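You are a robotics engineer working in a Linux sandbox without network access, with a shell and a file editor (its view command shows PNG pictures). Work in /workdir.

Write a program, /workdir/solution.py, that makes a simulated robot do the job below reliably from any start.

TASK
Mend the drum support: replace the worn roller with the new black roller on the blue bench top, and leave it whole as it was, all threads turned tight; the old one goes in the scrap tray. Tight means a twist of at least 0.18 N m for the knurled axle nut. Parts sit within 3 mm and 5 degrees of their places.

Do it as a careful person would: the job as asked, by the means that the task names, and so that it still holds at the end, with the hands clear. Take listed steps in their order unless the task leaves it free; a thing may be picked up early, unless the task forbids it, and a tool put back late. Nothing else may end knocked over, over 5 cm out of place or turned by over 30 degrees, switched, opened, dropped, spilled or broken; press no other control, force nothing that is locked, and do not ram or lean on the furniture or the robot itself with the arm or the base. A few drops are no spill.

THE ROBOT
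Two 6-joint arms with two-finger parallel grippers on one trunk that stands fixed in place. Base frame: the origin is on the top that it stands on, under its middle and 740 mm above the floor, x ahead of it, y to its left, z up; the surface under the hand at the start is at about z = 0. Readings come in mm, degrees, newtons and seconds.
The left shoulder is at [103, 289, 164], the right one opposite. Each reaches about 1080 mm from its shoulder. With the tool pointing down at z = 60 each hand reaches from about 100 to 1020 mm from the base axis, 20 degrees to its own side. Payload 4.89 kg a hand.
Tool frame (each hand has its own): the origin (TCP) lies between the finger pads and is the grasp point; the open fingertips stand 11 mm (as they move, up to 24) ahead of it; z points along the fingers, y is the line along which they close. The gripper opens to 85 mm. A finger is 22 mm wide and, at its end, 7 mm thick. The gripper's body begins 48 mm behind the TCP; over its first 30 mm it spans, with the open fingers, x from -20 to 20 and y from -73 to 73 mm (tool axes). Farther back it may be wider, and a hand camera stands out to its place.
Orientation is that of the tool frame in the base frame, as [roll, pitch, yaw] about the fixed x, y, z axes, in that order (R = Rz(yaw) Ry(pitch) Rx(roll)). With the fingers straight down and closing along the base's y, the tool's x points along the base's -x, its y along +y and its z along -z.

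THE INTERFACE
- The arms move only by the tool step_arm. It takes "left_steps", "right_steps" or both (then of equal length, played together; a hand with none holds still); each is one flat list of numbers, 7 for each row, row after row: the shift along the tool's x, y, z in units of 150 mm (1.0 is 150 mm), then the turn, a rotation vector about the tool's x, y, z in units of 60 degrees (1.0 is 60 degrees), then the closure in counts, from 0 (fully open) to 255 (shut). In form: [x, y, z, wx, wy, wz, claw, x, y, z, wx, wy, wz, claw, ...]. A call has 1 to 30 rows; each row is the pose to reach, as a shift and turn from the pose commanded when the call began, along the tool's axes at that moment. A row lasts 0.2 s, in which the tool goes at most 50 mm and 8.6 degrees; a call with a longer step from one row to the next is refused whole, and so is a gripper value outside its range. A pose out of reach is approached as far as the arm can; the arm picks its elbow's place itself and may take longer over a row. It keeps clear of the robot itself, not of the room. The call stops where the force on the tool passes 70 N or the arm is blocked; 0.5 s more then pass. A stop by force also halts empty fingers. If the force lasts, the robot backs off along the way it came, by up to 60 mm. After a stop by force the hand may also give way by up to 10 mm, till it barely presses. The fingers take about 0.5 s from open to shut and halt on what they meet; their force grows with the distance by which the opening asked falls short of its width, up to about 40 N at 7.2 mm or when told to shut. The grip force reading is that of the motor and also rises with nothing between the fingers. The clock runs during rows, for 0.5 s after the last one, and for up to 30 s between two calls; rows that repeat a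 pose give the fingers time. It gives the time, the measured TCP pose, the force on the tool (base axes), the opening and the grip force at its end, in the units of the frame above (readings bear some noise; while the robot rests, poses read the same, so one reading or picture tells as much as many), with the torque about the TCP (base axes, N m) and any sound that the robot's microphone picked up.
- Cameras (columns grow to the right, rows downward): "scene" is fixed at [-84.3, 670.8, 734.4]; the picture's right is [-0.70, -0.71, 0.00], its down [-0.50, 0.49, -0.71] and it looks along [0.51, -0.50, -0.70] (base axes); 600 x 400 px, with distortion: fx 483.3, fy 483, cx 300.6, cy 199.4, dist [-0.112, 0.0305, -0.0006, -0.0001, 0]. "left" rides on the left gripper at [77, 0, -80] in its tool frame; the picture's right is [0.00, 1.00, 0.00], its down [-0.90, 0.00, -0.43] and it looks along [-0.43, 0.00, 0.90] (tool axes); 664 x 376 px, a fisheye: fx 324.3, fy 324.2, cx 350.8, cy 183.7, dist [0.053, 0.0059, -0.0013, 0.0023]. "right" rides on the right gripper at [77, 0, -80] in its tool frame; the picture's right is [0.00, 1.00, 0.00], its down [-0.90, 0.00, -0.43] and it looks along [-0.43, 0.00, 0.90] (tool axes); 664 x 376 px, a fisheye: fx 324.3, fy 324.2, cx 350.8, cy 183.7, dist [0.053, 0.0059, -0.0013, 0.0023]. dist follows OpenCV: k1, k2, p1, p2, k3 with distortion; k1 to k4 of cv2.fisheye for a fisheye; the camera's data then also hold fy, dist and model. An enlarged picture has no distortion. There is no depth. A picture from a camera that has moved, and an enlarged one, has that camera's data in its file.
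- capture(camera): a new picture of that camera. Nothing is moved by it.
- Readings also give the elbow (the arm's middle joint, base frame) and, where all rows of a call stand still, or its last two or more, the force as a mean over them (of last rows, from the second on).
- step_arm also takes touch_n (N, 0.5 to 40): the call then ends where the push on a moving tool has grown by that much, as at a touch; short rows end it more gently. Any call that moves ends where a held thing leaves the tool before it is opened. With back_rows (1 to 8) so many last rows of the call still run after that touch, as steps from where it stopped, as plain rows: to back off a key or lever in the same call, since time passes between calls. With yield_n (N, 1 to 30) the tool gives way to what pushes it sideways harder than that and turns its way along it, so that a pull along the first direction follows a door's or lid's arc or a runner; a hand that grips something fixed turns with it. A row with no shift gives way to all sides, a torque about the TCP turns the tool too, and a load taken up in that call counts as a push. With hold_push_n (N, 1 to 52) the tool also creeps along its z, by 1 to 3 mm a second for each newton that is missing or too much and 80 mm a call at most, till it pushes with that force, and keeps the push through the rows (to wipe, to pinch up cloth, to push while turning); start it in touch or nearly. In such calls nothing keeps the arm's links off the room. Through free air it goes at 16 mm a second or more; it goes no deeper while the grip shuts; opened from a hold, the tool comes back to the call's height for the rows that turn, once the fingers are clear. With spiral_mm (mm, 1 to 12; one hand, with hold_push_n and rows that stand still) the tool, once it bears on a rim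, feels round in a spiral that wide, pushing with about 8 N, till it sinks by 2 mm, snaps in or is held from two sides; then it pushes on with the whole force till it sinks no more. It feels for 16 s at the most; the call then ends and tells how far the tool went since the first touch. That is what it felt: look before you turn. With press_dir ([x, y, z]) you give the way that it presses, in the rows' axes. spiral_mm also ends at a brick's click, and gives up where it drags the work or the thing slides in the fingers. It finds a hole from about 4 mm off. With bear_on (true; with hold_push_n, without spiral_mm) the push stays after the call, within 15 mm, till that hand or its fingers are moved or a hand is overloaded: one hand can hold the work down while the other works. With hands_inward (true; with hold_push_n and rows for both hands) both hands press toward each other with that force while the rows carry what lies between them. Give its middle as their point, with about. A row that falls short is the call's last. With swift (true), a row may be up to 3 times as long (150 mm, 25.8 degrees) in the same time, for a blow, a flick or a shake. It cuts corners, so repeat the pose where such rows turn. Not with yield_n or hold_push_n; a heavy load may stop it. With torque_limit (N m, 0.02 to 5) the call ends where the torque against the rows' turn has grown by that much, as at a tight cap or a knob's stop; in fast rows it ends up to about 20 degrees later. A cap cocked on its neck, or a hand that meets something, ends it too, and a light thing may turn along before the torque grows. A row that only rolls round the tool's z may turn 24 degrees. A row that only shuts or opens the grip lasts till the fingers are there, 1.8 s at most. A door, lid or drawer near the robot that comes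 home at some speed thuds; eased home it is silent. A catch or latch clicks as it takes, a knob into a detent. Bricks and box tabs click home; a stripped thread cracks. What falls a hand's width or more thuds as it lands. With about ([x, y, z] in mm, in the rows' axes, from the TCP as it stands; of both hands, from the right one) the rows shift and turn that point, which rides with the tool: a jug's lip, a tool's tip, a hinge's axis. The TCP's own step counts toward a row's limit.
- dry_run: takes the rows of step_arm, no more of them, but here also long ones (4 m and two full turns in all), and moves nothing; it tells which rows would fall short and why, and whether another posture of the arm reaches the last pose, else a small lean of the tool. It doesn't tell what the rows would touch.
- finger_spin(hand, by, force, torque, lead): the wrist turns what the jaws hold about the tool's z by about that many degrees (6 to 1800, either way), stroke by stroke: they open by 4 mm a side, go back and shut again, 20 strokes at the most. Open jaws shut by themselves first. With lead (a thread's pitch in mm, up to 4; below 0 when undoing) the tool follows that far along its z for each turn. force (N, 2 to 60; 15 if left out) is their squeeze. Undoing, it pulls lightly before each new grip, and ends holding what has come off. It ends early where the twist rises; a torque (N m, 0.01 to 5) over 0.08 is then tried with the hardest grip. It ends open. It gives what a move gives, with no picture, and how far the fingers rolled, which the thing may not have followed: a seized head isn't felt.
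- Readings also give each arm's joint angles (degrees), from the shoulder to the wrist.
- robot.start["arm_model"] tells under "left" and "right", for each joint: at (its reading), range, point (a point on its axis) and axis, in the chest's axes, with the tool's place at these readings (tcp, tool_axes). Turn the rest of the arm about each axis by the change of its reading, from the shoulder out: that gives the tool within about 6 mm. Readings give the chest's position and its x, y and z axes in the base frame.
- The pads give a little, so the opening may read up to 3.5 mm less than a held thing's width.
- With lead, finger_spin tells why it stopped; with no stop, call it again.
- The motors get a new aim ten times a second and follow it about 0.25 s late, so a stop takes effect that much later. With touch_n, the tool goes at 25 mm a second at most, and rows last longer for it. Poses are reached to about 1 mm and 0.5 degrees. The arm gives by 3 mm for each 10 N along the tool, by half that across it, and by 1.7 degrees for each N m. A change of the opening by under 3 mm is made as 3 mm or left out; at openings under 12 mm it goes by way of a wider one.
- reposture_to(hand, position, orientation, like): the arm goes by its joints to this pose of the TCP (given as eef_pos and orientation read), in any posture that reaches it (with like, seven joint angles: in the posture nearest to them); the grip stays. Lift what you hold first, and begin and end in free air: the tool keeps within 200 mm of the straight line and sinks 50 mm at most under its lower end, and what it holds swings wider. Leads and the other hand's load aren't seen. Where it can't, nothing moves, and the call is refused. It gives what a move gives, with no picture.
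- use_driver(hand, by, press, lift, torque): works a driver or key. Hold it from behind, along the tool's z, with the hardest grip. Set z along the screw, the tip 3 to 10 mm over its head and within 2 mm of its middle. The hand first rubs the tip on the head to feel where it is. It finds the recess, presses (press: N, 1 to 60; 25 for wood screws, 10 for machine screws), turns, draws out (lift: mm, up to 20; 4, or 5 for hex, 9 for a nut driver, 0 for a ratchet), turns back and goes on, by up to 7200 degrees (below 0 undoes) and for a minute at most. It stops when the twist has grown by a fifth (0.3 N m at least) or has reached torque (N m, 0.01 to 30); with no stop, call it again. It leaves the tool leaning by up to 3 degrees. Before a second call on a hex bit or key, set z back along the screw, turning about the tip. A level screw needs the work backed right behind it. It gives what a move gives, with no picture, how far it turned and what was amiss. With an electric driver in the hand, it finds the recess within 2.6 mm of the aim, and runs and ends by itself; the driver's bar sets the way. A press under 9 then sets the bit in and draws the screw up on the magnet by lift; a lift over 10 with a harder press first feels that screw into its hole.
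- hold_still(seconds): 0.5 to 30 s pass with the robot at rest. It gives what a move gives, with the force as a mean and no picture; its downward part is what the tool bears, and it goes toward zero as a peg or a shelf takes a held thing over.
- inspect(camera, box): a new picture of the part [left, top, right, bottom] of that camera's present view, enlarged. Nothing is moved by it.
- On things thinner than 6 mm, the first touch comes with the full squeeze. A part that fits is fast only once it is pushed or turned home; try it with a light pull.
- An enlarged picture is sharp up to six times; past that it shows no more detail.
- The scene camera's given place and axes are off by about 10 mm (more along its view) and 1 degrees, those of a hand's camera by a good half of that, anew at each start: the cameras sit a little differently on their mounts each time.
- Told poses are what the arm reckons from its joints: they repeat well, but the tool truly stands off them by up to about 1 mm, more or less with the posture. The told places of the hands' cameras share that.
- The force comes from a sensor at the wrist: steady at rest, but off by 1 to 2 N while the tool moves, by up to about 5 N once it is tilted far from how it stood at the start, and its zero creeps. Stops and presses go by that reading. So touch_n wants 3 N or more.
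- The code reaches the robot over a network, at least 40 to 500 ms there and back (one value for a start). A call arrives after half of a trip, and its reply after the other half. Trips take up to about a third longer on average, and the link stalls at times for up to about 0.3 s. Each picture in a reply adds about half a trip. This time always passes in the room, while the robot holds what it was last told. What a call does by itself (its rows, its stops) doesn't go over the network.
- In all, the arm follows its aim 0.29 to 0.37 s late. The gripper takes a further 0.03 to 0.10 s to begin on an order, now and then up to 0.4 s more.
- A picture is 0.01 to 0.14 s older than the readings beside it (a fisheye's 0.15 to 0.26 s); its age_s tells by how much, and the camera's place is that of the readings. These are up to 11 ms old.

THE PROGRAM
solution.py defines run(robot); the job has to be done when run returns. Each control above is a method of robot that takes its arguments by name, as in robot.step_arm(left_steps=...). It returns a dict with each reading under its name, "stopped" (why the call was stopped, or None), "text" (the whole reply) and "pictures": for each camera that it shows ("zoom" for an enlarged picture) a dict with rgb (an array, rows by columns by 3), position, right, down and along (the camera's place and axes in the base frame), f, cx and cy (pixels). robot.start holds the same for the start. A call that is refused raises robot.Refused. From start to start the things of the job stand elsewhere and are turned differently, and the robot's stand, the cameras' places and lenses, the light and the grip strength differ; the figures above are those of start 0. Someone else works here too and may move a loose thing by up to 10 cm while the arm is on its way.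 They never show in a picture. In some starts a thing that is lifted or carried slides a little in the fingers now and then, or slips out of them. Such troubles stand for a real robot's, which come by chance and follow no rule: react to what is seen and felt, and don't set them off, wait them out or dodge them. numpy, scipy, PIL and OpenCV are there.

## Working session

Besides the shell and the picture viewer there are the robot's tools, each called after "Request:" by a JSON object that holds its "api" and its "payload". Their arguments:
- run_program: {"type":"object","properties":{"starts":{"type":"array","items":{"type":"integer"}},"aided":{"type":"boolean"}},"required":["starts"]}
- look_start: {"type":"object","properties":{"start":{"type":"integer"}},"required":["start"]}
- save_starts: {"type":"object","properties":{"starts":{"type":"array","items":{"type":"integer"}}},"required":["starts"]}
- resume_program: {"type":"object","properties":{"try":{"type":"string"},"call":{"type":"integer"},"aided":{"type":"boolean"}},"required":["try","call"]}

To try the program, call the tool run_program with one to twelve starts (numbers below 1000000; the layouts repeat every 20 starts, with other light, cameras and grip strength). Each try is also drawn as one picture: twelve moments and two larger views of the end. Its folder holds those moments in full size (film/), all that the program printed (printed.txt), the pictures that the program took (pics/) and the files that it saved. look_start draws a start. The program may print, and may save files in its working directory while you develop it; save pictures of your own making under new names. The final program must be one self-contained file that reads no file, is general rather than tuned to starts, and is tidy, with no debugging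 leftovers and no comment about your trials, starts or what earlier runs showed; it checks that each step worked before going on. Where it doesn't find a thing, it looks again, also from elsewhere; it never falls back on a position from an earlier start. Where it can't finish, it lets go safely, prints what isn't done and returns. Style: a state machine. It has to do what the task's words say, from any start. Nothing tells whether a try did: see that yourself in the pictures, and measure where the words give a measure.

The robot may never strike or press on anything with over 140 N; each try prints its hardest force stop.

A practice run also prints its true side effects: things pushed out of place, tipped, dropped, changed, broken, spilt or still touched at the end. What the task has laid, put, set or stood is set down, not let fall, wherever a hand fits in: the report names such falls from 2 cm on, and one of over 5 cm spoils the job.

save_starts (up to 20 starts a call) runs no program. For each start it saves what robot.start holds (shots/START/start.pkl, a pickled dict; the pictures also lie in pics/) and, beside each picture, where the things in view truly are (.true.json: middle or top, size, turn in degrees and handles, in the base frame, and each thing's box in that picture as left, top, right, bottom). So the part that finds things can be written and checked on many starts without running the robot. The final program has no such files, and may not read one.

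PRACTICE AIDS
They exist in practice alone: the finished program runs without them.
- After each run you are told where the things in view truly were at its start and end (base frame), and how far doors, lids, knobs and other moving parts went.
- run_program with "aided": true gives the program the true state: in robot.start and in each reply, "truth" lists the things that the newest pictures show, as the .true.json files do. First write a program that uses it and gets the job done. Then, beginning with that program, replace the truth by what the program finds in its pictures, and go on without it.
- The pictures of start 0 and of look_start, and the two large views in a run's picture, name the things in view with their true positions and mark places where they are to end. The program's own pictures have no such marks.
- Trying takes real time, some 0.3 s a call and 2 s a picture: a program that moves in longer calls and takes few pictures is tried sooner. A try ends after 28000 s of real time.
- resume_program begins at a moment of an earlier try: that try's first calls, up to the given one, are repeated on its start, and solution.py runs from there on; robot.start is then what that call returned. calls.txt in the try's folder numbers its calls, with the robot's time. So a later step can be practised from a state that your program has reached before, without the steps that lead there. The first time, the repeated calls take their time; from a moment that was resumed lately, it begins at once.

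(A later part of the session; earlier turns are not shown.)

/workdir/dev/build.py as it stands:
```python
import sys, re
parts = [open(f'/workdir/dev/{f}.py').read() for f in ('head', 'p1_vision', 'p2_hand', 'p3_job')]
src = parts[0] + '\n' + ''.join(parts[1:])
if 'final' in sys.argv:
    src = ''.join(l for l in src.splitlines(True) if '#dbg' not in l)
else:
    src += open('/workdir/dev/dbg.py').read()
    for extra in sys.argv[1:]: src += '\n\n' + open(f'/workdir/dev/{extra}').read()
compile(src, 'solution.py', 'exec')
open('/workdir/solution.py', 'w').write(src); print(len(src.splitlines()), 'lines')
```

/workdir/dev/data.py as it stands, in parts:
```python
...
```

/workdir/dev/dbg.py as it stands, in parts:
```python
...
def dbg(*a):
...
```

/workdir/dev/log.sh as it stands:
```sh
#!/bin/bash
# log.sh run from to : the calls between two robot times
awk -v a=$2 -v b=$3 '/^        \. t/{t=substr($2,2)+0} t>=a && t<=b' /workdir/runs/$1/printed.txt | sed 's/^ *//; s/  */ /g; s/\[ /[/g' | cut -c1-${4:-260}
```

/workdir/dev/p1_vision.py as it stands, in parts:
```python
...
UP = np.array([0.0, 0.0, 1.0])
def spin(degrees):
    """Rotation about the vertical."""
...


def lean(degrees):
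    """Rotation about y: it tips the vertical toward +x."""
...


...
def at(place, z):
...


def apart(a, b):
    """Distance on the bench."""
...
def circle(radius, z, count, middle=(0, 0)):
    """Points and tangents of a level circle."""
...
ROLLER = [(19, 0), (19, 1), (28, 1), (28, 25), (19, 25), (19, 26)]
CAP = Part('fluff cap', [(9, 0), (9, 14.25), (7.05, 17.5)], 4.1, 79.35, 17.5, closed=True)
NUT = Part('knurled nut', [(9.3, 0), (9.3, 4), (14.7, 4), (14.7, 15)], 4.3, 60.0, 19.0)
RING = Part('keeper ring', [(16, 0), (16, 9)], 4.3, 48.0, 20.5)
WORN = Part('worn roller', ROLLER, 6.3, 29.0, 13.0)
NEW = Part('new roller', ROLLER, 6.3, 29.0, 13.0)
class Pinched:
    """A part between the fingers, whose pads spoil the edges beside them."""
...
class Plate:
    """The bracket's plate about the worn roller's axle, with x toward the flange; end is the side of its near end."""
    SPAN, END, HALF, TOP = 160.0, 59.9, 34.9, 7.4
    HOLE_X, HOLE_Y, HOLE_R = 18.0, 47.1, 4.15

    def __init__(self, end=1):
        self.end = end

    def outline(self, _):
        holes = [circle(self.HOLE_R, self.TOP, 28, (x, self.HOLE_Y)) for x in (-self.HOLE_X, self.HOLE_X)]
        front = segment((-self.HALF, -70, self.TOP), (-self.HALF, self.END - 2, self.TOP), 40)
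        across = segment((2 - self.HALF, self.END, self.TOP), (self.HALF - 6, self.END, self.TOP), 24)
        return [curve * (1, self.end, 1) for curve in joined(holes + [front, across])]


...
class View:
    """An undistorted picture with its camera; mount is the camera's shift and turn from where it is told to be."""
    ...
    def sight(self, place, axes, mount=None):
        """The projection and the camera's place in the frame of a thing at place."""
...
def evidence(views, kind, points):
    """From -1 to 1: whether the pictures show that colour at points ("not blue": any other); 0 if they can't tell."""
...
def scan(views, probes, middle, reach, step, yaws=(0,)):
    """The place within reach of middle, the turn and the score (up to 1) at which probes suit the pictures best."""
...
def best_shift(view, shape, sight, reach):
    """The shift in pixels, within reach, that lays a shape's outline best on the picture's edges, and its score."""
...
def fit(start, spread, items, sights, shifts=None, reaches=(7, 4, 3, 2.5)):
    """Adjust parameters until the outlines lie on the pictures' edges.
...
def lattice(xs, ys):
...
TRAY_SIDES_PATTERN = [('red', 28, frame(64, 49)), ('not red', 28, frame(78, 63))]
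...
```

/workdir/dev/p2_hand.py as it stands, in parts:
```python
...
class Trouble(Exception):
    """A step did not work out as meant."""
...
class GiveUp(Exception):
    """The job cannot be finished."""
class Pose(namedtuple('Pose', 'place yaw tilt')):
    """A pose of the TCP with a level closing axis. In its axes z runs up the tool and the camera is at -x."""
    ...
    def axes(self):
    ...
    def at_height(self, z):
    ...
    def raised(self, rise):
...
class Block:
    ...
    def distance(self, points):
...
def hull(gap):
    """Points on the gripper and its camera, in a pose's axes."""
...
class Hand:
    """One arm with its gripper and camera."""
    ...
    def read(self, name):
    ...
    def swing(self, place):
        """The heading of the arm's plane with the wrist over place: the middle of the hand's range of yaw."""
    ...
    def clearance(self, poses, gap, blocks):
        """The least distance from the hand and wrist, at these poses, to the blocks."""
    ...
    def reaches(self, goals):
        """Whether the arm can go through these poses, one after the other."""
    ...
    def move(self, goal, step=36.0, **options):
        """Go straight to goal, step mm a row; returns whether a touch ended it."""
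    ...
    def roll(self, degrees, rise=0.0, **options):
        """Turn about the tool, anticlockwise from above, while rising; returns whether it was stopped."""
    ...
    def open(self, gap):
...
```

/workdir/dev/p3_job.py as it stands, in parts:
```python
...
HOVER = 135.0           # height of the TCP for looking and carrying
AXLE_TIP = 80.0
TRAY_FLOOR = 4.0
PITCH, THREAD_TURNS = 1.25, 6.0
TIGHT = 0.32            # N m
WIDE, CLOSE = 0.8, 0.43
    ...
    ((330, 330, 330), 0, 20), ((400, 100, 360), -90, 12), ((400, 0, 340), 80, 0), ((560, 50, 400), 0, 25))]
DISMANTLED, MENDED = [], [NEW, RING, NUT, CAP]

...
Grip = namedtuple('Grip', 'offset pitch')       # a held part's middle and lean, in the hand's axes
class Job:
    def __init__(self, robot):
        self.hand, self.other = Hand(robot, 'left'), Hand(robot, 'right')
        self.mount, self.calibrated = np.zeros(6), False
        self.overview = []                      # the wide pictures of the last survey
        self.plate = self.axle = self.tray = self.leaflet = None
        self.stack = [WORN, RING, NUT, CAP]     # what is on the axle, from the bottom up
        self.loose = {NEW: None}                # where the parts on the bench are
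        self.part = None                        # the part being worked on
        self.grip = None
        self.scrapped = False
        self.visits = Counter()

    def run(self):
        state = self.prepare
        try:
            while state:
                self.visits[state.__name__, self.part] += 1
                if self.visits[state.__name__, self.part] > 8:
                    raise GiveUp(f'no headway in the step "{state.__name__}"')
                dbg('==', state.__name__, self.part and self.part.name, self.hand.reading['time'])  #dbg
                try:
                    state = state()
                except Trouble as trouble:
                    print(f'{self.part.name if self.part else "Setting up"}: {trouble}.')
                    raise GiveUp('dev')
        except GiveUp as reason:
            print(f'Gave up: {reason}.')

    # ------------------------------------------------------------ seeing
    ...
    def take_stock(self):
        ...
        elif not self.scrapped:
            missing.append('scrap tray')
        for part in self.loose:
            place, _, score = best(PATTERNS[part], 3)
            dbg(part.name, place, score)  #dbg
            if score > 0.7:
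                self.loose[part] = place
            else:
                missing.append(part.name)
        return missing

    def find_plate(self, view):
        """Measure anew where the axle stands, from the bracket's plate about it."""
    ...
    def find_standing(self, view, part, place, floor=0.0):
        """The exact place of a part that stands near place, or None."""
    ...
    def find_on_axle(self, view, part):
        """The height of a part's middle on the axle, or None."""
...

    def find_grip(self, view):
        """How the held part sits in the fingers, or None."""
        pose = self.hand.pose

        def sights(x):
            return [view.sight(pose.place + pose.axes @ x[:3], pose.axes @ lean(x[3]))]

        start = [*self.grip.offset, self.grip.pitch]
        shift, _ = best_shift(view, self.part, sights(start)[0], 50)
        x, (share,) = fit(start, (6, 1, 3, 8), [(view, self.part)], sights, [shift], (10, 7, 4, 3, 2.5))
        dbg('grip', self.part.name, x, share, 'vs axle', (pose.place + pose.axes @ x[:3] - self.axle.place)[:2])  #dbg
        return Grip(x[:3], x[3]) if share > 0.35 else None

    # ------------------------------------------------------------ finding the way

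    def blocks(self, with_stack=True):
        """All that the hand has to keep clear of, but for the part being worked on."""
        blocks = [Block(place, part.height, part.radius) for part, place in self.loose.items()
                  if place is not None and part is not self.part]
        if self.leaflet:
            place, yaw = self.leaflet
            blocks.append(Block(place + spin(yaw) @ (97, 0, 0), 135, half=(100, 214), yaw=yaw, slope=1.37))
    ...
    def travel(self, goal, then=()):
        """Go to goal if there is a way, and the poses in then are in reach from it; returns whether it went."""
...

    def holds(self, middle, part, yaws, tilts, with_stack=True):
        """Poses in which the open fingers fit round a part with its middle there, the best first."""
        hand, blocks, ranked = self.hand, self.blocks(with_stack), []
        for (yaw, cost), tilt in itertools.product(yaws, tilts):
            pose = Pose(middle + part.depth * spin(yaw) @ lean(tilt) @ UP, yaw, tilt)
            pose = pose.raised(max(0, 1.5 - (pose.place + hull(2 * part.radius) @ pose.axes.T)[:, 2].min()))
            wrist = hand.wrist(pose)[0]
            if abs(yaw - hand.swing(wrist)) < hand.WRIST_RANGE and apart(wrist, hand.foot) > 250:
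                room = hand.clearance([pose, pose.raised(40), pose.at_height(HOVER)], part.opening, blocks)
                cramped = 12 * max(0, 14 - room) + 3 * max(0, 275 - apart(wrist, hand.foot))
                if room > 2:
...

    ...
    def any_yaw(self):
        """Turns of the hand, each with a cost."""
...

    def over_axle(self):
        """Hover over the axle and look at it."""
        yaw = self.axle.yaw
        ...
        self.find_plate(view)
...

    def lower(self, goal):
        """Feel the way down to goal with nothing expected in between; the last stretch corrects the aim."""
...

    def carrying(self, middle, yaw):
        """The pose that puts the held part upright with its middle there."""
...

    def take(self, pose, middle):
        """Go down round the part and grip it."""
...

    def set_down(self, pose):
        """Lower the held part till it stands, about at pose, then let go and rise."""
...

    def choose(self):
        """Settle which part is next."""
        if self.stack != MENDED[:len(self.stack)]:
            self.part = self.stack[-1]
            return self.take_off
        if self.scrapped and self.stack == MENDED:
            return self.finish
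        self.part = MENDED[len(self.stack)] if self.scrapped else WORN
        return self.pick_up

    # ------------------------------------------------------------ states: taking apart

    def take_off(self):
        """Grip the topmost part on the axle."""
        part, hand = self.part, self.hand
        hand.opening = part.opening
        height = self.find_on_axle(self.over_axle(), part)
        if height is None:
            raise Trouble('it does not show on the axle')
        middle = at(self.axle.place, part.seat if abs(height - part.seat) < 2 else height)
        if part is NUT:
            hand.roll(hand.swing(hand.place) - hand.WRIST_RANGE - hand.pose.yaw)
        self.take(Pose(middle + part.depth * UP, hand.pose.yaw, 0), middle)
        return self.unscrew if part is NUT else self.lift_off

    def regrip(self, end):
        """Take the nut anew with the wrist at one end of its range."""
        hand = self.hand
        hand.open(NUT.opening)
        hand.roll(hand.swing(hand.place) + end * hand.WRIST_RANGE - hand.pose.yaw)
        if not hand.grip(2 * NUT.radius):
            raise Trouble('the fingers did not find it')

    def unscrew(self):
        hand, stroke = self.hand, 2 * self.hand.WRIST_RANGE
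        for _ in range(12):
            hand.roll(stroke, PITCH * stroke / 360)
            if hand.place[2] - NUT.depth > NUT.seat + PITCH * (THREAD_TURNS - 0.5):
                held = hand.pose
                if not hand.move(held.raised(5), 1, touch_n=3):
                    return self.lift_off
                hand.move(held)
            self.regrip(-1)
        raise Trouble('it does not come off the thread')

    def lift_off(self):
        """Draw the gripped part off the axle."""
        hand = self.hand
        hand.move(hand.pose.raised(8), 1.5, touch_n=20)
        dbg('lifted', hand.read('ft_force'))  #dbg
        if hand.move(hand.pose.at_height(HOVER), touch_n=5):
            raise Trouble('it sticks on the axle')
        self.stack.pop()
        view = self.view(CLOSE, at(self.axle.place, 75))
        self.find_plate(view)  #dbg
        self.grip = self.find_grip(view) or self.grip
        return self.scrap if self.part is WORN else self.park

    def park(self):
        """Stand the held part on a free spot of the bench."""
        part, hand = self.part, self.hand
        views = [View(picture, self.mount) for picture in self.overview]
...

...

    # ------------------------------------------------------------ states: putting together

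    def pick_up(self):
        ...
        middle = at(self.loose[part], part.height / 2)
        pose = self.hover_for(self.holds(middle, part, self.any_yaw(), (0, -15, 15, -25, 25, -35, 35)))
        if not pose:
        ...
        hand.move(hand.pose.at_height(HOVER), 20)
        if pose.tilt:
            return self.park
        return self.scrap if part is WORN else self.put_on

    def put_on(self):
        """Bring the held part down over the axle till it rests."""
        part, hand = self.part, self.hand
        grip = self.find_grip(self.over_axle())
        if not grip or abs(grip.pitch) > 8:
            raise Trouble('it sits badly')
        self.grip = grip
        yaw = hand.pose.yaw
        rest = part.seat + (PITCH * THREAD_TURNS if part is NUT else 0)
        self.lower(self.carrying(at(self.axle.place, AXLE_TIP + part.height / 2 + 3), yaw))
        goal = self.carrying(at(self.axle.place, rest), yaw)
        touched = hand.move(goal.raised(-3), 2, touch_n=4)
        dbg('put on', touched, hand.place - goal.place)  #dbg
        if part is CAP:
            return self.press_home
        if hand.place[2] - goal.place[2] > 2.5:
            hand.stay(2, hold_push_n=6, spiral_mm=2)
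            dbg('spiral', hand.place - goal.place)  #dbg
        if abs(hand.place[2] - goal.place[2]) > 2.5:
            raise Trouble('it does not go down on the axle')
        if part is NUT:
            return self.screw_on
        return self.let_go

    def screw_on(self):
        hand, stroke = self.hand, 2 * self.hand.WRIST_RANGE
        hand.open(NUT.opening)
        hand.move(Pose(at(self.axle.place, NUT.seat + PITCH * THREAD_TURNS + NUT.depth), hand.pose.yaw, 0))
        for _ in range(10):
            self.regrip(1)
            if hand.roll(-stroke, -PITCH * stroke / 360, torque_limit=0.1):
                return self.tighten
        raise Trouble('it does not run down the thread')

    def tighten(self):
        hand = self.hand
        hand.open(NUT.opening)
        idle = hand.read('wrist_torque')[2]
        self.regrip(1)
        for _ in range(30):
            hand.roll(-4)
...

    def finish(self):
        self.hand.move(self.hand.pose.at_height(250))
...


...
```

```bash
cd /workdir/dev; sed -i 's/160.0, 59.9, 34.9, 7.4/160.0, 59.9, 34.9, 7.0/; s/4.1, 79.35/4.1, 79.2/; s/4.3, 60.0, 19.0/4.3, 59.9, 19.0/' p1_vision.py; python - <<'E'
s=open('p3_job.py').read()
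def cut(a,b,new):
    global s
    i=s.index(a); j=s.index(b,i); s=s[:i]+new+s[j:]
s=s.replace("DISMANTLED, MENDED = [], [NEW, RING, NUT, CAP]","YAWS = range(-240, 181, 15)\nMENDED = [NEW, RING, NUT, CAP]")
s=s.replace("        self.scrapped = False\n","        self.scrapped = self.tight = False\n")
s=s.replace("                    raise GiveUp('dev')\n","                    state = self.recover\n")
s=s.replace("            print(f'Gave up: {reason}.')\n","            self.give_up(reason)\n")
s=s.replace('''            else:
                missing.append(part.name)
''','''            elif part is self.part or self.loose[part] is None:
                missing.append(part.name)
''')
cut("    def find_grip(","    # ------------------------------------------------------------ finding the way",'''    def find_grip(self, view):
        """How the held part sits in the fingers, or None. The cap is too small for its distance to be seen well."""
        pose, shape = self.hand.pose, Pinched(self.part)

        def sights(x):
            return [view.sight(pose.place + pose.axes @ x[:3], pose.axes @ lean(x[3]))]

        start, spread = [*self.grip.offset, self.grip.pitch], (6, 1, 0.03 if self.part is CAP else 3, 8)
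        shift, _ = best_shift(view, shape, sights(start)[0], 50)
        x, (share,) = fit(start, spread, [(view, shape)], sights, [shift], (10, 7, 4, 3, 2.5))
        dbg('grip', self.part.name, x, share, 'was', np.array(start), 'vs axle', (pose.place + pose.axes @ x[:3] - self.axle.place)[:2])  #dbg
        return Grip(x[:3], x[3]) if share > 0.5 else None

''')
cut("    def holds(","    def over_axle(",'''    def holding(self, middle, yaw, tilt):
        """The pose that takes the part with its middle there, with the fingers off the bench."""
        pose = Pose(middle + self.part.depth * spin(yaw) @ lean(tilt) @ UP, yaw, tilt)
        return pose.raised(max(0, 1.5 - (pose.place + hull(2 * self.part.radius) @ pose.axes.T)[:, 2].min()))

    def carrying(self, middle, yaw, slant=0):
        """The pose that has the held part's middle there, and the part upright but for slant."""
        pose = Pose(middle, yaw, slant - self.grip.pitch)
        return Pose(middle - pose.axes @ self.grip.offset, pose.yaw, pose.tilt)

    def ranked(self, poses):
        """Those of the poses that leave room for the open fingers, the most comfortable first."""
        hand, blocks, costs = self.hand, self.blocks(), {}
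        for k, pose in enumerate(poses):
            wrist = hand.wrist(pose)[0]
            if abs(pose.yaw - hand.swing(wrist)) < hand.WRIST_RANGE and apart(wrist, hand.foot) > 250:
                room = hand.clearance([pose, pose.raised(40), pose.at_height(HOVER)], self.part.opening, blocks)
                cramped = 12 * max(0, 14 - room) + 3 * max(0, 275 - apart(wrist, hand.foot))
                if room > 2:
                    costs[k] = abs(pose.yaw) / 2 + cramped + 3 * abs(pose.tilt) + 150 * (abs(pose.tilt) > 5)
        return [poses[k] for k in sorted(costs, key=costs.get)]

    def hover_for(self, poses, limit=40):
        """Go to hover over the best of the poses that is in reach, and return it; None if there is none."""
        for pose in self.ranked(poses)[:limit]:
            if self.hand.reaches([pose.at_height(250), pose]) and self.travel(pose.at_height(HOVER), [pose]):
                dbg('hover for', *pose)  #dbg
                return pose
        return None

''')
cut("    def carrying(self, middle, yaw):","    def take(","")
cut("    def choose(","    def regrip(",'''    def choose(self):
        """Settle what is next."""
        top = self.stack[-1] if self.stack else None
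        wanted = MENDED[len(self.stack):][:1] if self.scrapped else []
        if self.hand.width:
            return self.scrap if self.part is WORN else self.put_on if self.part in wanted else self.park
        if self.stack != MENDED[:len(self.stack)]:
            self.part = top
            return self.take_off
        if top is NUT and not self.tight:
            self.part = top
            return self.screw_on
        if self.stack == MENDED:
            return self.finish
        self.part = wanted[0] if wanted else WORN
        return self.pick_up

    # ------------------------------------------------------------ states: taking apart

    def take_on_axle(self, end=None):
        """Grip the topmost part on the axle; with end, the wrist starts at that end of its range."""
        part, hand = self.part, self.hand
        hand.opening = part.opening
        height = self.find_on_axle(self.over_axle(), part)
        if height is None:
            self.stack.pop()
            self.loose[part] = None
            raise Trouble('it does not show on the axle')
        middle = at(self.axle.place, part.seat if abs(height - part.seat) < 1 else height)
        if end:
            hand.roll(hand.swing(hand.place) + end * hand.WRIST_RANGE - hand.pose.yaw)
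        self.take(Pose(middle + part.depth * UP, hand.pose.yaw, 0), middle)

    def take_off(self):
        self.take_on_axle()
        return self.lift_off

''')
s=s.replace("            return self.take_off\n","            return self.unscrew if top is NUT else self.take_off\n")
cut("    def unscrew(","    def park(",'''    def unscrew(self):
        """Turn the nut up its thread till a light pull lifts it."""
        hand = self.hand
        self.take_on_axle(-1)
        for _ in range(12):
            hand.roll(STROKE, PITCH * STROKE / 360)
            if hand.place[2] - NUT.depth > NUT.seat + PITCH * (THREAD_TURNS - 0.5):
                held = hand.pose
                if not hand.move(held.raised(5), 1, touch_n=3):
                    return self.lift_off
                hand.move(held)
            self.regrip(-1)
        raise Trouble('it does not come off the thread')

    def lift_off(self):
        """Draw the gripped part off the axle."""
        hand = self.hand
        hand.move(hand.pose.raised(8), 1.5, touch_n=20)
        dbg('lifted', hand.read('ft_force'))  #dbg
        if hand.move(hand.pose.at_height(HOVER), touch_n=5):
            raise Trouble('it sticks on the axle')
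        self.stack.pop()
        view = self.view(CLOSE, at(self.axle.place, 75))
        self.find_plate(view)  #dbg
        self.grip = self.find_grip(view) or self.grip
        return self.choose

''')
s=s.replace("TIGHT = 0.32 ","STROKE = 2 * Hand.WRIST_RANGE\nTIGHT = 0.32 ")
cut("    def park(","    # ------------------------------------------------------------ states: putting",'''    def free_spots(self):
        """Bare places on the bench, the nearest to the axle first, but none that the camera sees behind it."""
        views = [View(picture, self.mount) for picture in self.overview]
        shifts = lattice(*[np.arange(-300, 301, 20)] * 2)
        shifts = shifts[(shifts[:, 0] < 0) | (np.abs(shifts[:, 1]) > 70)]
        spots = np.array([self.axle.place + spin(self.axle.yaw) @ at(shift, 10) for shift in shifts])
        spots = spots[np.min([block.distance(spots) for block in self.blocks()], 0) > self.part.radius + 38]
        for spot in sorted(spots, key=lambda spot: apart(spot, self.axle.place)):
            bare = evidence(views, 'blue', np.vstack([circle(radius, 0, 12, spot)[0] for radius in (15, 40)])).mean()
            if bare > 0.8 and apart(spot, self.hand.foot) > 280 and apart(spot, (0, 0)) > 160:
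                yield at(spot, 0)

    def park(self):
        """Stand the held part on a free spot of the bench."""
        for spot in itertools.islice(self.free_spots(), 30):
            pose = self.hover_for([self.carrying(at(spot, self.part.height / 2), yaw) for yaw in YAWS], 2)
            if pose:
                self.set_down(pose)
                self.loose[self.part] = spot
                return self.choose
        raise Trouble('there is no free spot for it')

    def scrap(self):
        """Stand the worn roller in the tray."""
        def middle(slant):
            return at(self.tray.place, TRAY_FLOOR + WORN.height / 2 + WORN.radius * abs(math.sin(math.radians(slant))))

        pose = self.hover_for([self.carrying(middle(slant), yaw, slant) for yaw in YAWS for slant in (0, -12, 12, -22, 22)], 60)
        if not pose:
            raise Trouble('the tray is out of reach')
        place, yaw, score = scan([self.view(WIDE)], TRAY_SIDES_PATTERN, self.tray.place, 130, 2, np.arange(-90, 90, 3))
        dbg('tray', place, yaw, score)  #dbg
        if score < 0.45 or apart(place, self.tray.place) > 15:
            raise Trouble('the tray is not where it was')
        self.set_down(pose)
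        self.loose[WORN] = None
        if self.find_standing(self.view(CLOSE, self.tray.place), WORN, self.tray.place, TRAY_FLOOR) is None:
            raise Trouble('it does not show in the tray')
        del self.loose[WORN]
        self.scrapped = True
        return self.choose

''')
s=s.replace("self.hover_for(self.holds(middle, part, self.any_yaw(), (0, -15, 15, -25, 25, -35, 35)))","self.hover_for([self.holding(middle, yaw, tilt) for yaw in YAWS for tilt in (0, -15, 15, -25, 25, -35, 35)])")
s=s.replace('''        if pose.tilt:
            return self.park
        return self.scrap if part is WORN else self.put_on
''','''        return self.park if pose.tilt else self.choose
''')
cut("    def put_on(","    def finish(",'''    def put_on(self):
        """Bring the held part down over the axle till it rests."""
        part, hand = self.part, self.hand
        grip = self.find_grip(self.over_axle())
        if not grip or abs(grip.pitch) > 8:
            self.grip = grip or self.grip
            return self.park
        self.grip = grip
        yaw, attempt = hand.pose.yaw, self.visits['put_on', part]
        aim = self.axle.place + (attempt > 2) * spin(90 * attempt + yaw) @ (1.2, 0, 0)
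        rest = self.carrying(at(aim, part.seat + {NUT: PITCH * THREAD_TURNS, CAP: 3}.get(part, 0)), yaw)
        self.lower(self.carrying(at(aim, AXLE_TIP + part.height / 2 + 3), yaw))
        goal = rest.raised(-6)
        for push in (4, 6, 8, 8):
            before = hand.place[2]
            touched = hand.move(goal, 2, touch_n=push)
            dbg('put on', touched, hand.place - rest.place)  #dbg
            if not touched:
                break
            if hand.place[2] - rest.place[2] < 2.5:
                return self.press_home if part is CAP else self.let_go
            if push > 6 and before - hand.place[2] < 1:
                break
            goal = Pose(at(hand.place + 0.15 * hand.read('ft_force'), goal.place[2]), goal.yaw, goal.tilt)
        print(f'{part.name}: it did not go down on the axle.')
        if hand.move(hand.pose.at_height(HOVER), touch_n=6):
            raise Trouble('it sticks on the axle')
        return self.put_on

    def screw_on(self):
        """Run the nut down its thread and turn it tight."""
        hand = self.hand
        self.take_on_axle(1)
        for _ in range(12):
            if hand.roll(-STROKE, -PITCH * STROKE / 360, torque_limit=0.1) and self.tighten():
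                self.tight = True
                return self.let_go
            self.regrip(1)
        raise Trouble('it does not come tight')

    def tighten(self):
        """Turn on in small steps; returns whether the twist rose to tight."""
        hand = self.hand
        if hand.pose.yaw - hand.swing(hand.place) < 60 - hand.WRIST_RANGE:
            self.regrip(1)
        for _ in range(14):
            hand.roll(-4)
            if hand.read('wrist_torque')[2] > TIGHT:
                return True
        return False

    def press_home(self):
        hand = self.hand
        goal = self.carrying(at(self.axle.place, CAP.seat), hand.pose.yaw)
        for force in (10, 20, 25):
            hand.move(hand.pose.at_height(goal.place[2] - 9), 1, touch_n=force)
            dbg('press', force, hand.place - goal.place)  #dbg
            hand.move(hand.pose.raised(0.3 * max(0, hand.read('ft_force')[2])))
        return self.let_go

    def let_go(self):
        """Leave the part on the axle and see that it sits at its place."""
        part, hand = self.part, self.hand
        hand.open(part.opening)
        if part not in self.stack:
            self.stack.append(part)
        hand.move(hand.pose.at_height(HOVER), 25)
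        if part is NUT and not self.tight:
            return self.choose
        hand.roll(self.axle.yaw - hand.pose.yaw)
        height = self.find_on_axle(self.over_axle(), part)
        if height is None or abs(height - part.seat) > 2:
            raise GiveUp('it does not sit at its place')
        return self.choose

    # ------------------------------------------------------------ states: trouble and the end

    def recover(self):
        """Get the hand free, then look over the bench again."""
        hand, part = self.hand, self.part
        if part in self.stack or not hand.width:
            hand.open(max(hand.gap, part.opening if part else 0))
        if hand.place[2] < HOVER:
            hand.move(hand.pose.at_height(HOVER), touch_n=10)
        if part and not hand.width and part not in self.stack:
            self.loose.setdefault(part, None)
        return self.survey

    def give_up(self, reason):
        print(f'Gave up: {reason}.')

''')
open('p3_job.py','w').write(s)
E
python build.py; python mock.py 2>&1 | tail -8; grep -n "T\[" /workdir/runs/010_start0/printed.txt | tail -3;  grep -h "tight\|torq" /workdir/runs/0{09,10}_start0/printed.txt | cut -c1-200| tail -12
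```

```text
1094 lines
        . t0.0 n15  p[560.  50. 400.] o[ 180.  -25. -180.] F[0. 0. 0.] T[0. 0. 0.] g85.0 j28  
{'camera': 'left', 'box': [91, 0, 610, 376]}
        # picture 
    bracket [ 604. -188.    0.] 0.0 0.33
    leaflet [248.4 165.2   0. ] 1.2 0.47
    tray [ 642.78 -131.51    0.  ] 1.33 0.11
    new roller [ 127.6 -205.     0. ] 0.18
Gave up: could not find the drum support and the scrap tray.
turned t 289.2 p [250.6, 150.4, 79.3] e [0. 0. 0.] o [179.9, 0.1, 148.5] F [0.2, 0.7, 0.9] T [-0.01, 0.03, -0.12] gap 28.9 gf 39.7 j6 -0.6 stopped in row 19 (left hand): the torque grew by the amount 
```

```bash
cd /workdir; grep -h " T \[" runs/010_start0/printed.txt | cut -c1-175 | sed -n '1,200p' | grep -n -A16 "torque grew\|stopped in row 19" | head -30
```

```text
(no output)
```

```bash
cd /workdir; cut -c1-175 runs/010_start0/printed.txt | grep -v "^  " | tail -26
```

```text
ring t 333.9 p [314.6, 189.1, 24.6] e [-0.4  0.1 -0.9] o [-179.9, 0.2, 180.0] F [0.0, -0.6, 0.5] T [0.05, -0.03, 0.0] gap 31.9 gf 39.6 j6 19.2  stops so far: 1, the hardest at
ring [0, 0] t 341.6 p [250.4, 150.5, 103.7] e [0. 0. 0.] o [-179.9, 0.2, 180.0] F [0.3, -0.2, 0.9] T [0.01, 0.0, 0.0] gap 31.9 gf 39.4 j6 30.8 stopped in row 4 (left hand): th
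ring [0.8, 0] t 344.5 p [251.2, 150.4, 102.9] e [0. 0. 0.] o [-179.9, 0.2, 180.0] F [-0.1, -0.2, -0.2] T [0.01, -0.02, 0.0] gap 31.9 gf 39.4 j6 30.7 stopped in row 5 (left han
ring [-0.8, 0] t 347.6 p [250.4, 150.1, 102.3] e [0. 0. 0.] o [179.8, -0.2, -180.0] F [0.0, -0.1, 0.0] T [-0.01, -0.01, 0.0] gap 31.9 gf 39.5 j6 30.9 stopped in row 5 (left ha
ring [0, 1] t 350.9 p [250.8, 151.1, 102.0] e [0. 0. 0.] o [-179.9, 0.2, 180.0] F [0.6, -0.2, 1.0] T [-0.01, -0.01, 0.0] gap 31.9 gf 39.6 j6 30.6 stopped in row 5 (left hand):
ring [0, -1] t 354.0 p [251.4, 149.1, 101.9] e [0. 0. 0.] o [179.8, -0.2, 180.0] F [0.6, -0.1, 1.1] T [-0.02, -0.01, 0.0] gap 31.9 gf 39.3 j6 31.0 stopped in row 5 (left hand)
ring [1.6, 0] t 357.1 p [251.6, 150.4, 101.5] e [0. 0. 0.] o [-179.9, 0.1, -180.0] F [0.5, -0.2, 0.9] T [0.0, -0.01, -0.01] gap 31.9 gf 39.5 j6 30.6 stopped in row 5 (left han
ring [-1.6, 0] t 360.2 p [249.7, 150.7, 101.9] e [0. 0. 0.] o [-179.9, 0.2, -180.0] F [0.9, 0.2, 0.7] T [-0.08, -0.01, -0.01] gap 31.9 gf 39.4 j6 30.8 stopped in row 5 (left h
ring 2.5 t 363.2 p [250.9, 152.5, 101.4] e [0. 0. 0.] o [-179.9, -0.6, -180.0] F [1.4, -0.3, 1.3] T [0.0, 0.03, 0.0] gap 31.9 gf 39.9 j6 30.1 stopped in row 5 (left hand): the
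spiral t 372.6 p [252.5, 155.5, 94.5] e [0. 0. 0.] o [-179.9, 0.0, -179.6] F [1.1, -0.1, 0.4] T [0.0, -0.01, 0.0] gap 31.9 gf 39.4 j6 30.1 stopped in row 2 (left hand): it san
18.66778016090393
cap t 389.2 p [149.6, 140.0, 27.0] e [-0.4  0.   0. ] o [-179.9, -0.1, -179.6] F [0.2, 0.0, 0.5] T [-0.01, 0.02, 0.0] gap 18.1 gf 40.1 j6 45.4  stops so far: 1, the hardest at
cap on t 396.0 p [250.7, 150.5, 106.6] e [0. 0. 0.] o [-179.9, -0.1, -179.6] F [0.3, -0.2, 1.2] T [0.0, -0.01, -0.01] gap 18.1 gf 39.9 j6 31.1 stopped in row 5 (left hand): th
push t 397.9 p [250.8, 150.5, 106.6] e [0.1 0.  1. ] o [-179.9, -0.1, -179.6] F [-0.1, 0.1, 3.4] T [0.01, 0.04, -0.02] gap 18.1 gf 39.4 j6 31.1  stops so far: 1, the hardest a
push t 399.4 p [250.9, 150.3, 106.5] e [ 0.2 -0.2  1.9] o [-179.9, -0.1, -179.6] F [-0.6, 0.6, 6.2] T [-0.02, 0.05, -0.01] gap 18.1 gf 39.8 j6 31.1  stops so far: 1, the harde
push t 400.9 p [251.1, 150.1, 106.5] e [ 0.4 -0.4  2.9] o [-179.9, -0.1, -179.6] F [-1.2, 0.7, 8.9] T [0.01, 0.04, -0.02] gap 18.1 gf 39.6 j6 31.1  stops so far: 1, the hardes
push t 402.4 p [251.2, 150.1, 106.5] e [ 0.5 -0.4  3.9] o [-179.8, 0.0, -179.6] F [-0.3, -0.5, 11.2] T [0.0, 0.04, -0.01] gap 18.1 gf 40.1 j6 31.0  stops so far: 1, the hardes
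push t 403.9 p [251.4, 150.2, 106.5] e [ 0.7 -0.3  4.9] o [-179.8, 0.0, -179.6] F [-0.5, 0.0, 14.1] T [-0.02, 0.1, -0.01] gap 18.1 gf 39.4 j6 31.0  stops so far: 1, the hardes
push t 405.4 p [252.0, 150.3, 106.1] e [ 1.3 -0.2  5.5] o [-179.8, 0.0, -179.6] F [0.0, 0.3, 15.9] T [0.01, 0.11, -0.02] gap 18.1 gf 39.8 j6 30.9  stops so far: 1, the hardest
push t 406.9 p [252.3, 149.8, 105.9] e [ 1.6 -0.7  6.3] o [-179.9, 0.1, -179.6] F [1.2, 1.6, 16.0] T [0.02, 0.05, -0.01] gap 18.1 gf 40.5 j6 31.1  stops so far: 1, the hardest
relax t 408.6 p [251.8, 149.8, 106.1] e [ 1.1 -0.7  3.5] o [-179.8, 0.2, -179.6] F [2.7, -0.5, 8.8] T [0.01, -0.03, -0.01] gap 18.1 gf 39.5 j6 31.1  stops so far: 1, the harde
open t 410.7 p [251.6, 149.8, 106.3] e [ 0.9 -0.7  3.7] o [-179.8, 0.2, -179.6] F [-0.3, 0.1, 0.5] T [-0.03, -0.04, -0.01] gap 35.9 gf 0.0 j6 31.2  stops so far: 1, the hardes
```

```bash
cd /workdir/dev; sed -i "s/if hand.read('wrist_torque')\[2\] > TIGHT/if abs(hand.read('wrist_torque')[2]) > TIGHT/" p3_job.py; cat >> dbg.py <<'E'
import sys as _sys
_run2 = run
def run(robot):
    keep = _sys.stdout; _sys.stdout = open('log.txt', 'w', buffering=1)
    try: _run2(robot)
    finally:
        _sys.stdout.close(); _sys.stdout = keep
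        print(''.join(l for l in open('log.txt') if not l.startswith(' '))[-600:])
E
sed -i 's/printed.txt/log.txt/' off.py log.sh; cp ../runs/014_start0/printed.txt ../runs/014_start0/log.txt; python build.py
```

```text
1102 lines
```

Request:
{"api": "run_program", "payload": {"starts": [41,42,43,44,47,52,53,59], "aided": true}}

```text
start 41: the program ran to its end; ended at 428 s after 265 calls; force stops 0; side effects: drum nut1 is still touched; picture: runs/016_start41/film.png
truly, at the start (base frame, mm): black roller middle [228.0, 384.0, 13.0], turned -165.0 degrees; keeper ring middle [252.0, 150.0, 48.0], turned -90.0 degrees; black roller middle [252.0, -10.0, 29.0], turned -90.0 degrees; keeper ring middle [252.0, -10.0, 48.0], turned -90.0 degrees; knurled axle nut middle [252.0, 150.0, 60.0], turned -90.0 degrees; fluff cap middle [252.0, 150.0, 79.0], turned -90.0 degrees; knurled axle nut middle [252.0, -10.0, 60.0], turned -90.0 degrees; fluff cap middle [252.0, -10.0, 79.0], turned -90.0 degrees; worn roller middle [252.0, 150.0, 29.0], turned -90.0 degrees; drum scrap top [349.0, -211.0, 4.0], turned -62.0 degrees; leaflet middle [456.0, 131.0, 133.0], turned -75.0 degrees; scrap tray middle [349.0, -211.0, 14.0], turned -62.0 degrees
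truly, at the end (base frame, mm): black roller middle [250.0, 151.0, 29.0], turned -166.0 degrees; keeper ring middle [251.0, 151.0, 48.0], turned -83.0 degrees; black roller middle [252.0, -9.0, 29.0], turned -90.0 degrees; knurled axle nut middle [251.0, 151.0, 122.0], turned -135.0 degrees; fluff cap middle [152.0, 151.0, 9.0], turned -89.0 degrees; knurled axle nut middle [252.0, -9.0, 60.0], turned -90.0 degrees; fluff cap middle [252.0, -9.0, 79.0], turned -90.0 degrees; worn roller middle [347.0, -210.0, 17.0], turned -90.0 degrees; drum scrap top [349.0, -212.0, 4.0], turned -62.0 degrees; drum support bracket middle [253.0, 71.0, 40.0], turned -90.0 degrees; leaflet middle [456.0, 131.0, 133.0], turned -75.0 degrees; scrap tray middle [349.0, -212.0, 14.0], turned -62.0 degrees
knurled nut: it slipped out of the fingers.
knurled nut: it did not go down on the axle.
knurled nut: it did not go down on the axle.
knurled nut: it did not go down on the axle.
knurled nut: it did not go down on the axle.
knurled nut: it did not go down on the axle.
knurled nut: it did not go down on the axle.
knurled nut: it did not go down on the axle.
knurled nut: it did not go down on the axle.
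Gave up: no headway in the step "put_on".

start 42: the program ran to its end; ended at 521 s after 262 calls; force stops 0; side effects: none; picture: runs/016_start42/film.png
truly, at the start (base frame, mm): black roller middle [370.0, 249.0, 13.0], turned 89.0 degrees; keeper ring middle [352.0, 50.0, 48.0], turned -90.0 degrees; black roller middle [352.0, -110.0, 29.0], turned -90.0 degrees; keeper ring middle [352.0, -110.0, 48.0], turned -90.0 degrees; knurled axle nut middle [352.0, 50.0, 60.0], turned -90.0 degrees; fluff cap middle [352.0, 50.0, 79.0], turned -90.0 degrees; knurled axle nut middle [352.0, -110.0, 60.0], turned -90.0 degrees; fluff cap middle [352.0, -110.0, 79.0], turned -90.0 degrees; worn roller middle [352.0, 50.0, 29.0], turned -90.0 degrees; drum scrap top [226.0, -297.0, 4.0], turned -94.0 degrees; leaflet middle [596.0, -108.0, 133.0], turned -89.0 degrees; drum support bracket middle [354.0, -30.0, 40.0], turned -90.0 degrees; scrap tray middle [226.0, -297.0, 14.0], turned -94.0 degrees
truly, at the end (base frame, mm): black roller middle [349.0, 54.0, 29.0], turned 92.0 degrees; keeper ring middle [350.0, 54.0, 48.0], turned -90.0 degrees; black roller middle [351.0, -106.0, 29.0], turned -89.0 degrees; keeper ring middle [351.0, -106.0, 48.0], turned -89.0 degrees; knurled axle nut middle [350.0, 54.0, 60.0], turned -95.0 degrees; fluff cap middle [350.0, 54.0, 79.0], turned -90.0 degrees; knurled axle nut middle [351.0, -106.0, 60.0], turned -89.0 degrees; fluff cap middle [351.0, -106.0, 79.0], turned -89.0 degrees; worn roller middle [227.0, -291.0, 17.0], turned -90.0 degrees; drum scrap top [226.0, -297.0, 4.0], turned -94.0 degrees; drum support bracket middle [352.0, -26.0, 40.0], turned -89.0 degrees; leaflet middle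 [596.0, -108.0, 133.0], turned -89.0 degrees; scrap tray middle [226.0, -297.0, 14.0], turned -94.0 degrees
new roller: the fingers did not find it.
The drum support is mended.

start 43: the program ran to its end; ended at 367 s after 243 calls; force stops 0; side effects: drum nut1 is still touched; picture: runs/016_start43/film.png
truly, at the start (base frame, mm): black roller middle [172.0, 27.0, 13.0], turned 10.0 degrees; keeper ring middle [302.0, 50.0, 48.0], turned -90.0 degrees; black roller middle [302.0, -110.0, 29.0], turned -90.0 degrees; keeper ring middle [302.0, -110.0, 48.0], turned -90.0 degrees; knurled axle nut middle [302.0, 50.0, 60.0], turned -90.0 degrees; fluff cap middle [302.0, 50.0, 79.0], turned -90.0 degrees; knurled axle nut middle [302.0, -110.0, 60.0], turned -90.0 degrees; fluff cap middle [302.0, -110.0, 79.0], turned -90.0 degrees; worn roller middle [302.0, 50.0, 29.0], turned -90.0 degrees; drum scrap top [433.0, -287.0, 4.0], turned -64.0 degrees; leaflet middle [473.0, 71.0, 133.0], turned -92.0 degrees; scrap tray middle [433.0, -287.0, 14.0], turned -64.0 degrees; drum support bracket middle [304.0, -30.0, 40.0], turned -90.0 degrees
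truly, at the end (base frame, mm): black roller middle [302.0, 50.0, 29.0], turned 10.0 degrees; keeper ring middle [302.0, 50.0, 48.0], turned -90.0 degrees; black roller middle [302.0, -110.0, 29.0], turned -90.0 degrees; keeper ring middle [302.0, -110.0, 48.0], turned -90.0 degrees; knurled axle nut middle [302.0, 50.0, 119.0], turned 74.0 degrees; fluff cap middle [222.0, 130.0, 9.0], turned -90.0 degrees; knurled axle nut middle [302.0, -110.0, 60.0], turned -90.0 degrees; fluff cap middle [302.0, -110.0, 79.0], turned -90.0 degrees; worn roller middle [430.0, -284.0, 17.0], turned -90.0 degrees; drum scrap top [433.0, -287.0, 4.0], turned -64.0 degrees; drum support bracket middle [304.0, -30.0, 40.0], turned -90.0 degrees; leaflet middle [485.0, 67.0, 133.0], turned -89.0 degrees; scrap tray middle [433.0, -287.0, 14.0], turned -64.0 degrees
knurled nut: it slipped out of the fingers.
knurled nut: it did not go down on the axle.
knurled nut: it did not go down on the axle.
knurled nut: it did not go down on the axle.
knurled nut: it did not go down on the axle.
knurled nut: it did not go down on the axle.
knurled nut: it sticks on the axle.
knurled nut: it did not go down on the axle.
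knurled nut: it did not go down on the axle.
knurled nut: it did not go down on the axle.
Gave up: no headway in the step "put_on".

start 44: the program ran to its end; ended at 493 s after 266 calls; force stops 0; side effects: none; picture: runs/016_start44/film.png
truly, at the start (base frame, mm): black roller middle [208.0, 282.0, 13.0], turned 150.0 degrees; keeper ring middle [252.0, 150.0, 48.0], turned -90.0 degrees; black roller middle [252.0, -10.0, 29.0], turned -90.0 degrees; keeper ring middle [252.0, -10.0, 48.0], turned -90.0 degrees; knurled axle nut middle [252.0, 150.0, 60.0], turned -90.0 degrees; fluff cap middle [252.0, 150.0, 79.0], turned -90.0 degrees; knurled axle nut middle [252.0, -10.0, 60.0], turned -90.0 degrees; fluff cap middle [252.0, -10.0, 79.0], turned -90.0 degrees; worn roller middle [252.0, 150.0, 29.0], turned -90.0 degrees; drum scrap top [343.0, -217.0, 4.0], turned -51.0 degrees; leaflet middle [459.0, 121.0, 133.0], turned -89.0 degrees; scrap tray middle [343.0, -217.0, 14.0], turned -51.0 degrees; drum support bracket middle [254.0, 70.0, 40.0], turned -90.0 degrees
truly, at the end (base frame, mm): black roller middle [250.0, 151.0, 29.0], turned 165.0 degrees; keeper ring middle [251.0, 151.0, 48.0], turned -90.0 degrees; black roller middle [252.0, -9.0, 29.0], turned -90.0 degrees; keeper ring middle [252.0, -9.0, 48.0], turned -90.0 degrees; knurled axle nut middle [251.0, 151.0, 60.0], turned -94.0 degrees; fluff cap middle [251.0, 151.0, 79.0], turned -90.0 degrees; knurled axle nut middle [252.0, -9.0, 60.0], turned -90.0 degrees; fluff cap middle [252.0, -9.0, 79.0], turned -90.0 degrees; worn roller middle [342.0, -216.0, 17.0], turned -75.0 degrees; drum scrap top [343.0, -217.0, 4.0], turned -51.0 degrees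; drum support bracket middle [253.0, 71.0, 40.0], turned -90.0 degrees; leaflet middle [459.0, 121.0, 133.0], turned -89.0 degrees
The drum support is mended.

start 47: the program ran to its end; ended at 419 s after 246 calls; force stops 0; side effects: none; picture: runs/016_start47/film.png
truly, at the start (base frame, mm): black roller middle [283.0, 141.0, 13.0], turned 24.0 degrees; keeper ring middle [252.0, 0.0, 48.0], turned -90.0 degrees; black roller middle [252.0, -160.0, 29.0], turned -90.0 degrees; keeper ring middle [252.0, -160.0, 48.0], turned -90.0 degrees; knurled axle nut middle [252.0, 0.0, 60.0], turned -90.0 degrees; fluff cap middle [252.0, 0.0, 79.0], turned -90.0 degrees; knurled axle nut middle [252.0, -160.0, 60.0], turned -90.0 degrees; fluff cap middle [252.0, -160.0, 79.0], turned -90.0 degrees; worn roller middle [252.0, 0.0, 29.0], turned -90.0 degrees; drum scrap top [235.0, -360.0, 4.0], turned -78.0 degrees; leaflet middle [498.0, 16.0, 133.0], turned -78.0 degrees; scrap tray middle [235.0, -360.0, 14.0], turned -78.0 degrees
truly, at the end (base frame, mm): black roller middle [251.0, 1.0, 29.0], turned 24.0 degrees; keeper ring middle [251.0, 1.0, 48.0], turned -90.0 degrees; black roller middle [252.0, -159.0, 29.0], turned -90.0 degrees; keeper ring middle [252.0, -159.0, 48.0], turned -90.0 degrees; knurled axle nut middle [251.0, 1.0, 60.0], turned -74.0 degrees; fluff cap middle [251.0, 1.0, 79.0], turned -90.0 degrees; knurled axle nut middle [252.0, -159.0, 60.0], turned -90.0 degrees; fluff cap middle [252.0, -159.0, 79.0], turned -90.0 degrees; worn roller middle [232.0, -354.0, 17.0], turned -89.0 degrees; drum scrap top [235.0, -360.0, 4.0], turned -78.0 degrees; drum support bracket middle [253.0, -79.0, 40.0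], turned -90.0 degrees; leaflet middle [498.0, 16.0, 133.0], turned -78.0 degrees; scrap tray middle [235.0, -360.0, 14.0], turned -78.0 degrees
The drum support is mended.

start 52: the program ran to its end; ended at 428 s after 265 calls; force stops 0; side effects: none; picture: runs/016_start52/film.png
truly, at the start (base frame, mm): black roller middle [266.0, 319.0, 13.0], turned -52.0 degrees; keeper ring middle [202.0, 150.0, 48.0], turned -90.0 degrees; black roller middle [202.0, -10.0, 29.0], turned -90.0 degrees; keeper ring middle [202.0, -10.0, 48.0], turned -90.0 degrees; knurled axle nut middle [202.0, 150.0, 60.0], turned -90.0 degrees; fluff cap middle [202.0, 150.0, 79.0], turned -90.0 degrees; knurled axle nut middle [202.0, -10.0, 60.0], turned -90.0 degrees; fluff cap middle [202.0, -10.0, 79.0], turned -90.0 degrees; worn roller middle [202.0, 150.0, 29.0], turned -90.0 degrees; drum scrap top [103.0, -205.0, 4.0], turned -80.0 degrees; leaflet middle [437.0, 16.0, 133.0], turned -104.0 degrees; drum support bracket middle [204.0, 70.0, 40.0], turned -90.0 degrees
truly, at the end (base frame, mm): black roller middle [341.0, 411.0, 13.0], turned 106.0 degrees; keeper ring middle [360.0, 311.0, 5.0], turned -90.0 degrees; black roller middle [202.0, -10.0, 29.0], turned -90.0 degrees; keeper ring middle [202.0, -10.0, 48.0], turned -90.0 degrees; knurled axle nut middle [300.0, 231.0, 8.0], turned -73.0 degrees; fluff cap middle [102.0, 130.0, 9.0], turned -90.0 degrees; knurled axle nut middle [202.0, -10.0, 60.0], turned -90.0 degrees; fluff cap middle [202.0, -10.0, 79.0], turned -90.0 degrees; worn roller middle [101.0, -204.0, 17.0], turned -90.0 degrees; drum scrap top [103.0, -205.0, 4.0], turned -80.0 degrees; drum support bracket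 middle [203.0, 70.0, 40.0], turned -90.0 degrees; leaflet middle [437.0, 16.0, 133.0], turned -104.0 degrees
new roller: the hand met something on its way down.
new roller: the hand met something on its way down.
new roller: the hand met something on its way down.
new roller: the hand met something on its way down.
new roller: the hand met something on its way down.
new roller: it slipped out of the fingers.
Gave up: no headway in the step "choose".

start 53: the program ran to its end; ended at 496 s after 261 calls; force stops 0; side effects: none; picture: runs/016_start53/film.png
truly, at the start (base frame, mm): black roller middle [512.0, 208.0, 13.0], turned 39.0 degrees; keeper ring middle [352.0, 100.0, 48.0], turned -90.0 degrees; black roller middle [352.0, -60.0, 29.0], turned -90.0 degrees; keeper ring middle [352.0, -60.0, 48.0], turned -90.0 degrees; knurled axle nut middle [352.0, 100.0, 60.0], turned -90.0 degrees; fluff cap middle [352.0, 100.0, 79.0], turned -90.0 degrees; knurled axle nut middle [352.0, -60.0, 60.0], turned -90.0 degrees; fluff cap middle [352.0, -60.0, 79.0], turned -90.0 degrees; worn roller middle [352.0, 100.0, 29.0], turned -90.0 degrees; drum scrap top [272.0, -282.0, 4.0], turned -95.0 degrees; leaflet middle [579.0, -67.0, 133.0], turned -86.0 degrees; scrap tray middle [272.0, -282.0, 14.0], turned -95.0 degrees; drum support bracket middle [354.0, 20.0, 40.0], turned -90.0 degrees
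truly, at the end (base frame, mm): black roller middle [351.0, 100.0, 29.0], turned 99.0 degrees; keeper ring middle [351.0, 100.0, 48.0], turned -90.0 degrees; black roller middle [352.0, -60.0, 29.0], turned -90.0 degrees; keeper ring middle [352.0, -60.0, 48.0], turned -90.0 degrees; knurled axle nut middle [351.0, 100.0, 60.0], turned -97.0 degrees; fluff cap middle [351.0, 100.0, 79.0], turned -91.0 degrees; knurled axle nut middle [352.0, -60.0, 60.0], turned -90.0 degrees; fluff cap middle [352.0, -60.0, 79.0], turned -90.0 degrees; worn roller middle [270.0, -278.0, 17.0], turned -90.0 degrees; drum scrap top [272.0, -282.0, 4.0], turned -95.0 degrees; drum support bracket middle [354.0, 20.0, 40.0], turned -90.0 degrees; leaflet middle [579.0, -67.0, 133.0], turned -86.0 degrees
fluff cap: the fingers did not find it.
The drum support is mended.

start 59: the program ran to its end; ended at 503 s after 265 calls; force stops 0; side effects: none; picture: runs/016_start59/film.png
truly, at the start (base frame, mm): black roller middle [92.0, 241.0, 13.0], turned 144.0 degrees; keeper ring middle [252.0, 150.0, 48.0], turned -90.0 degrees; black roller middle [252.0, -10.0, 29.0], turned -90.0 degrees; keeper ring middle [252.0, -10.0, 48.0], turned -90.0 degrees; knurled axle nut middle [252.0, 150.0, 60.0], turned -90.0 degrees; fluff cap middle [252.0, 150.0, 79.0], turned -90.0 degrees; knurled axle nut middle [252.0, -10.0, 60.0], turned -90.0 degrees; fluff cap middle [252.0, -10.0, 79.0], turned -90.0 degrees; worn roller middle [252.0, 150.0, 29.0], turned -90.0 degrees; drum scrap top [157.0, -197.0, 4.0], turned -95.0 degrees; leaflet middle [494.0, -64.0, 133.0], turned -84.0 degrees
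truly, at the end (base frame, mm): black roller middle [250.0, 151.0, 29.0], turned -156.0 degrees; keeper ring middle [250.0, 151.0, 48.0], turned -89.0 degrees; black roller middle [252.0, -9.0, 29.0], turned -89.0 degrees; keeper ring middle [252.0, -9.0, 48.0], turned -89.0 degrees; knurled axle nut middle [250.0, 151.0, 60.0], turned -99.0 degrees; fluff cap middle [250.0, 151.0, 79.0], turned -89.0 degrees; knurled axle nut middle [252.0, -9.0, 60.0], turned -89.0 degrees; fluff cap middle [252.0, -9.0, 79.0], turned -89.0 degrees; worn roller middle [156.0, -196.0, 17.0], turned -90.0 degrees; drum scrap top [157.0, -197.0, 4.0], turned -95.0 degrees; drum support bracket middle [253.0, 71.0, 40.0], turned -89.0 degrees; leaflet middle [494.0, -64.0, 133.0], turned -84.0 degrees; scrap tray middle [157.0, -197.0, 14.0], turned -95.0 degrees
The drum support is mended.
```

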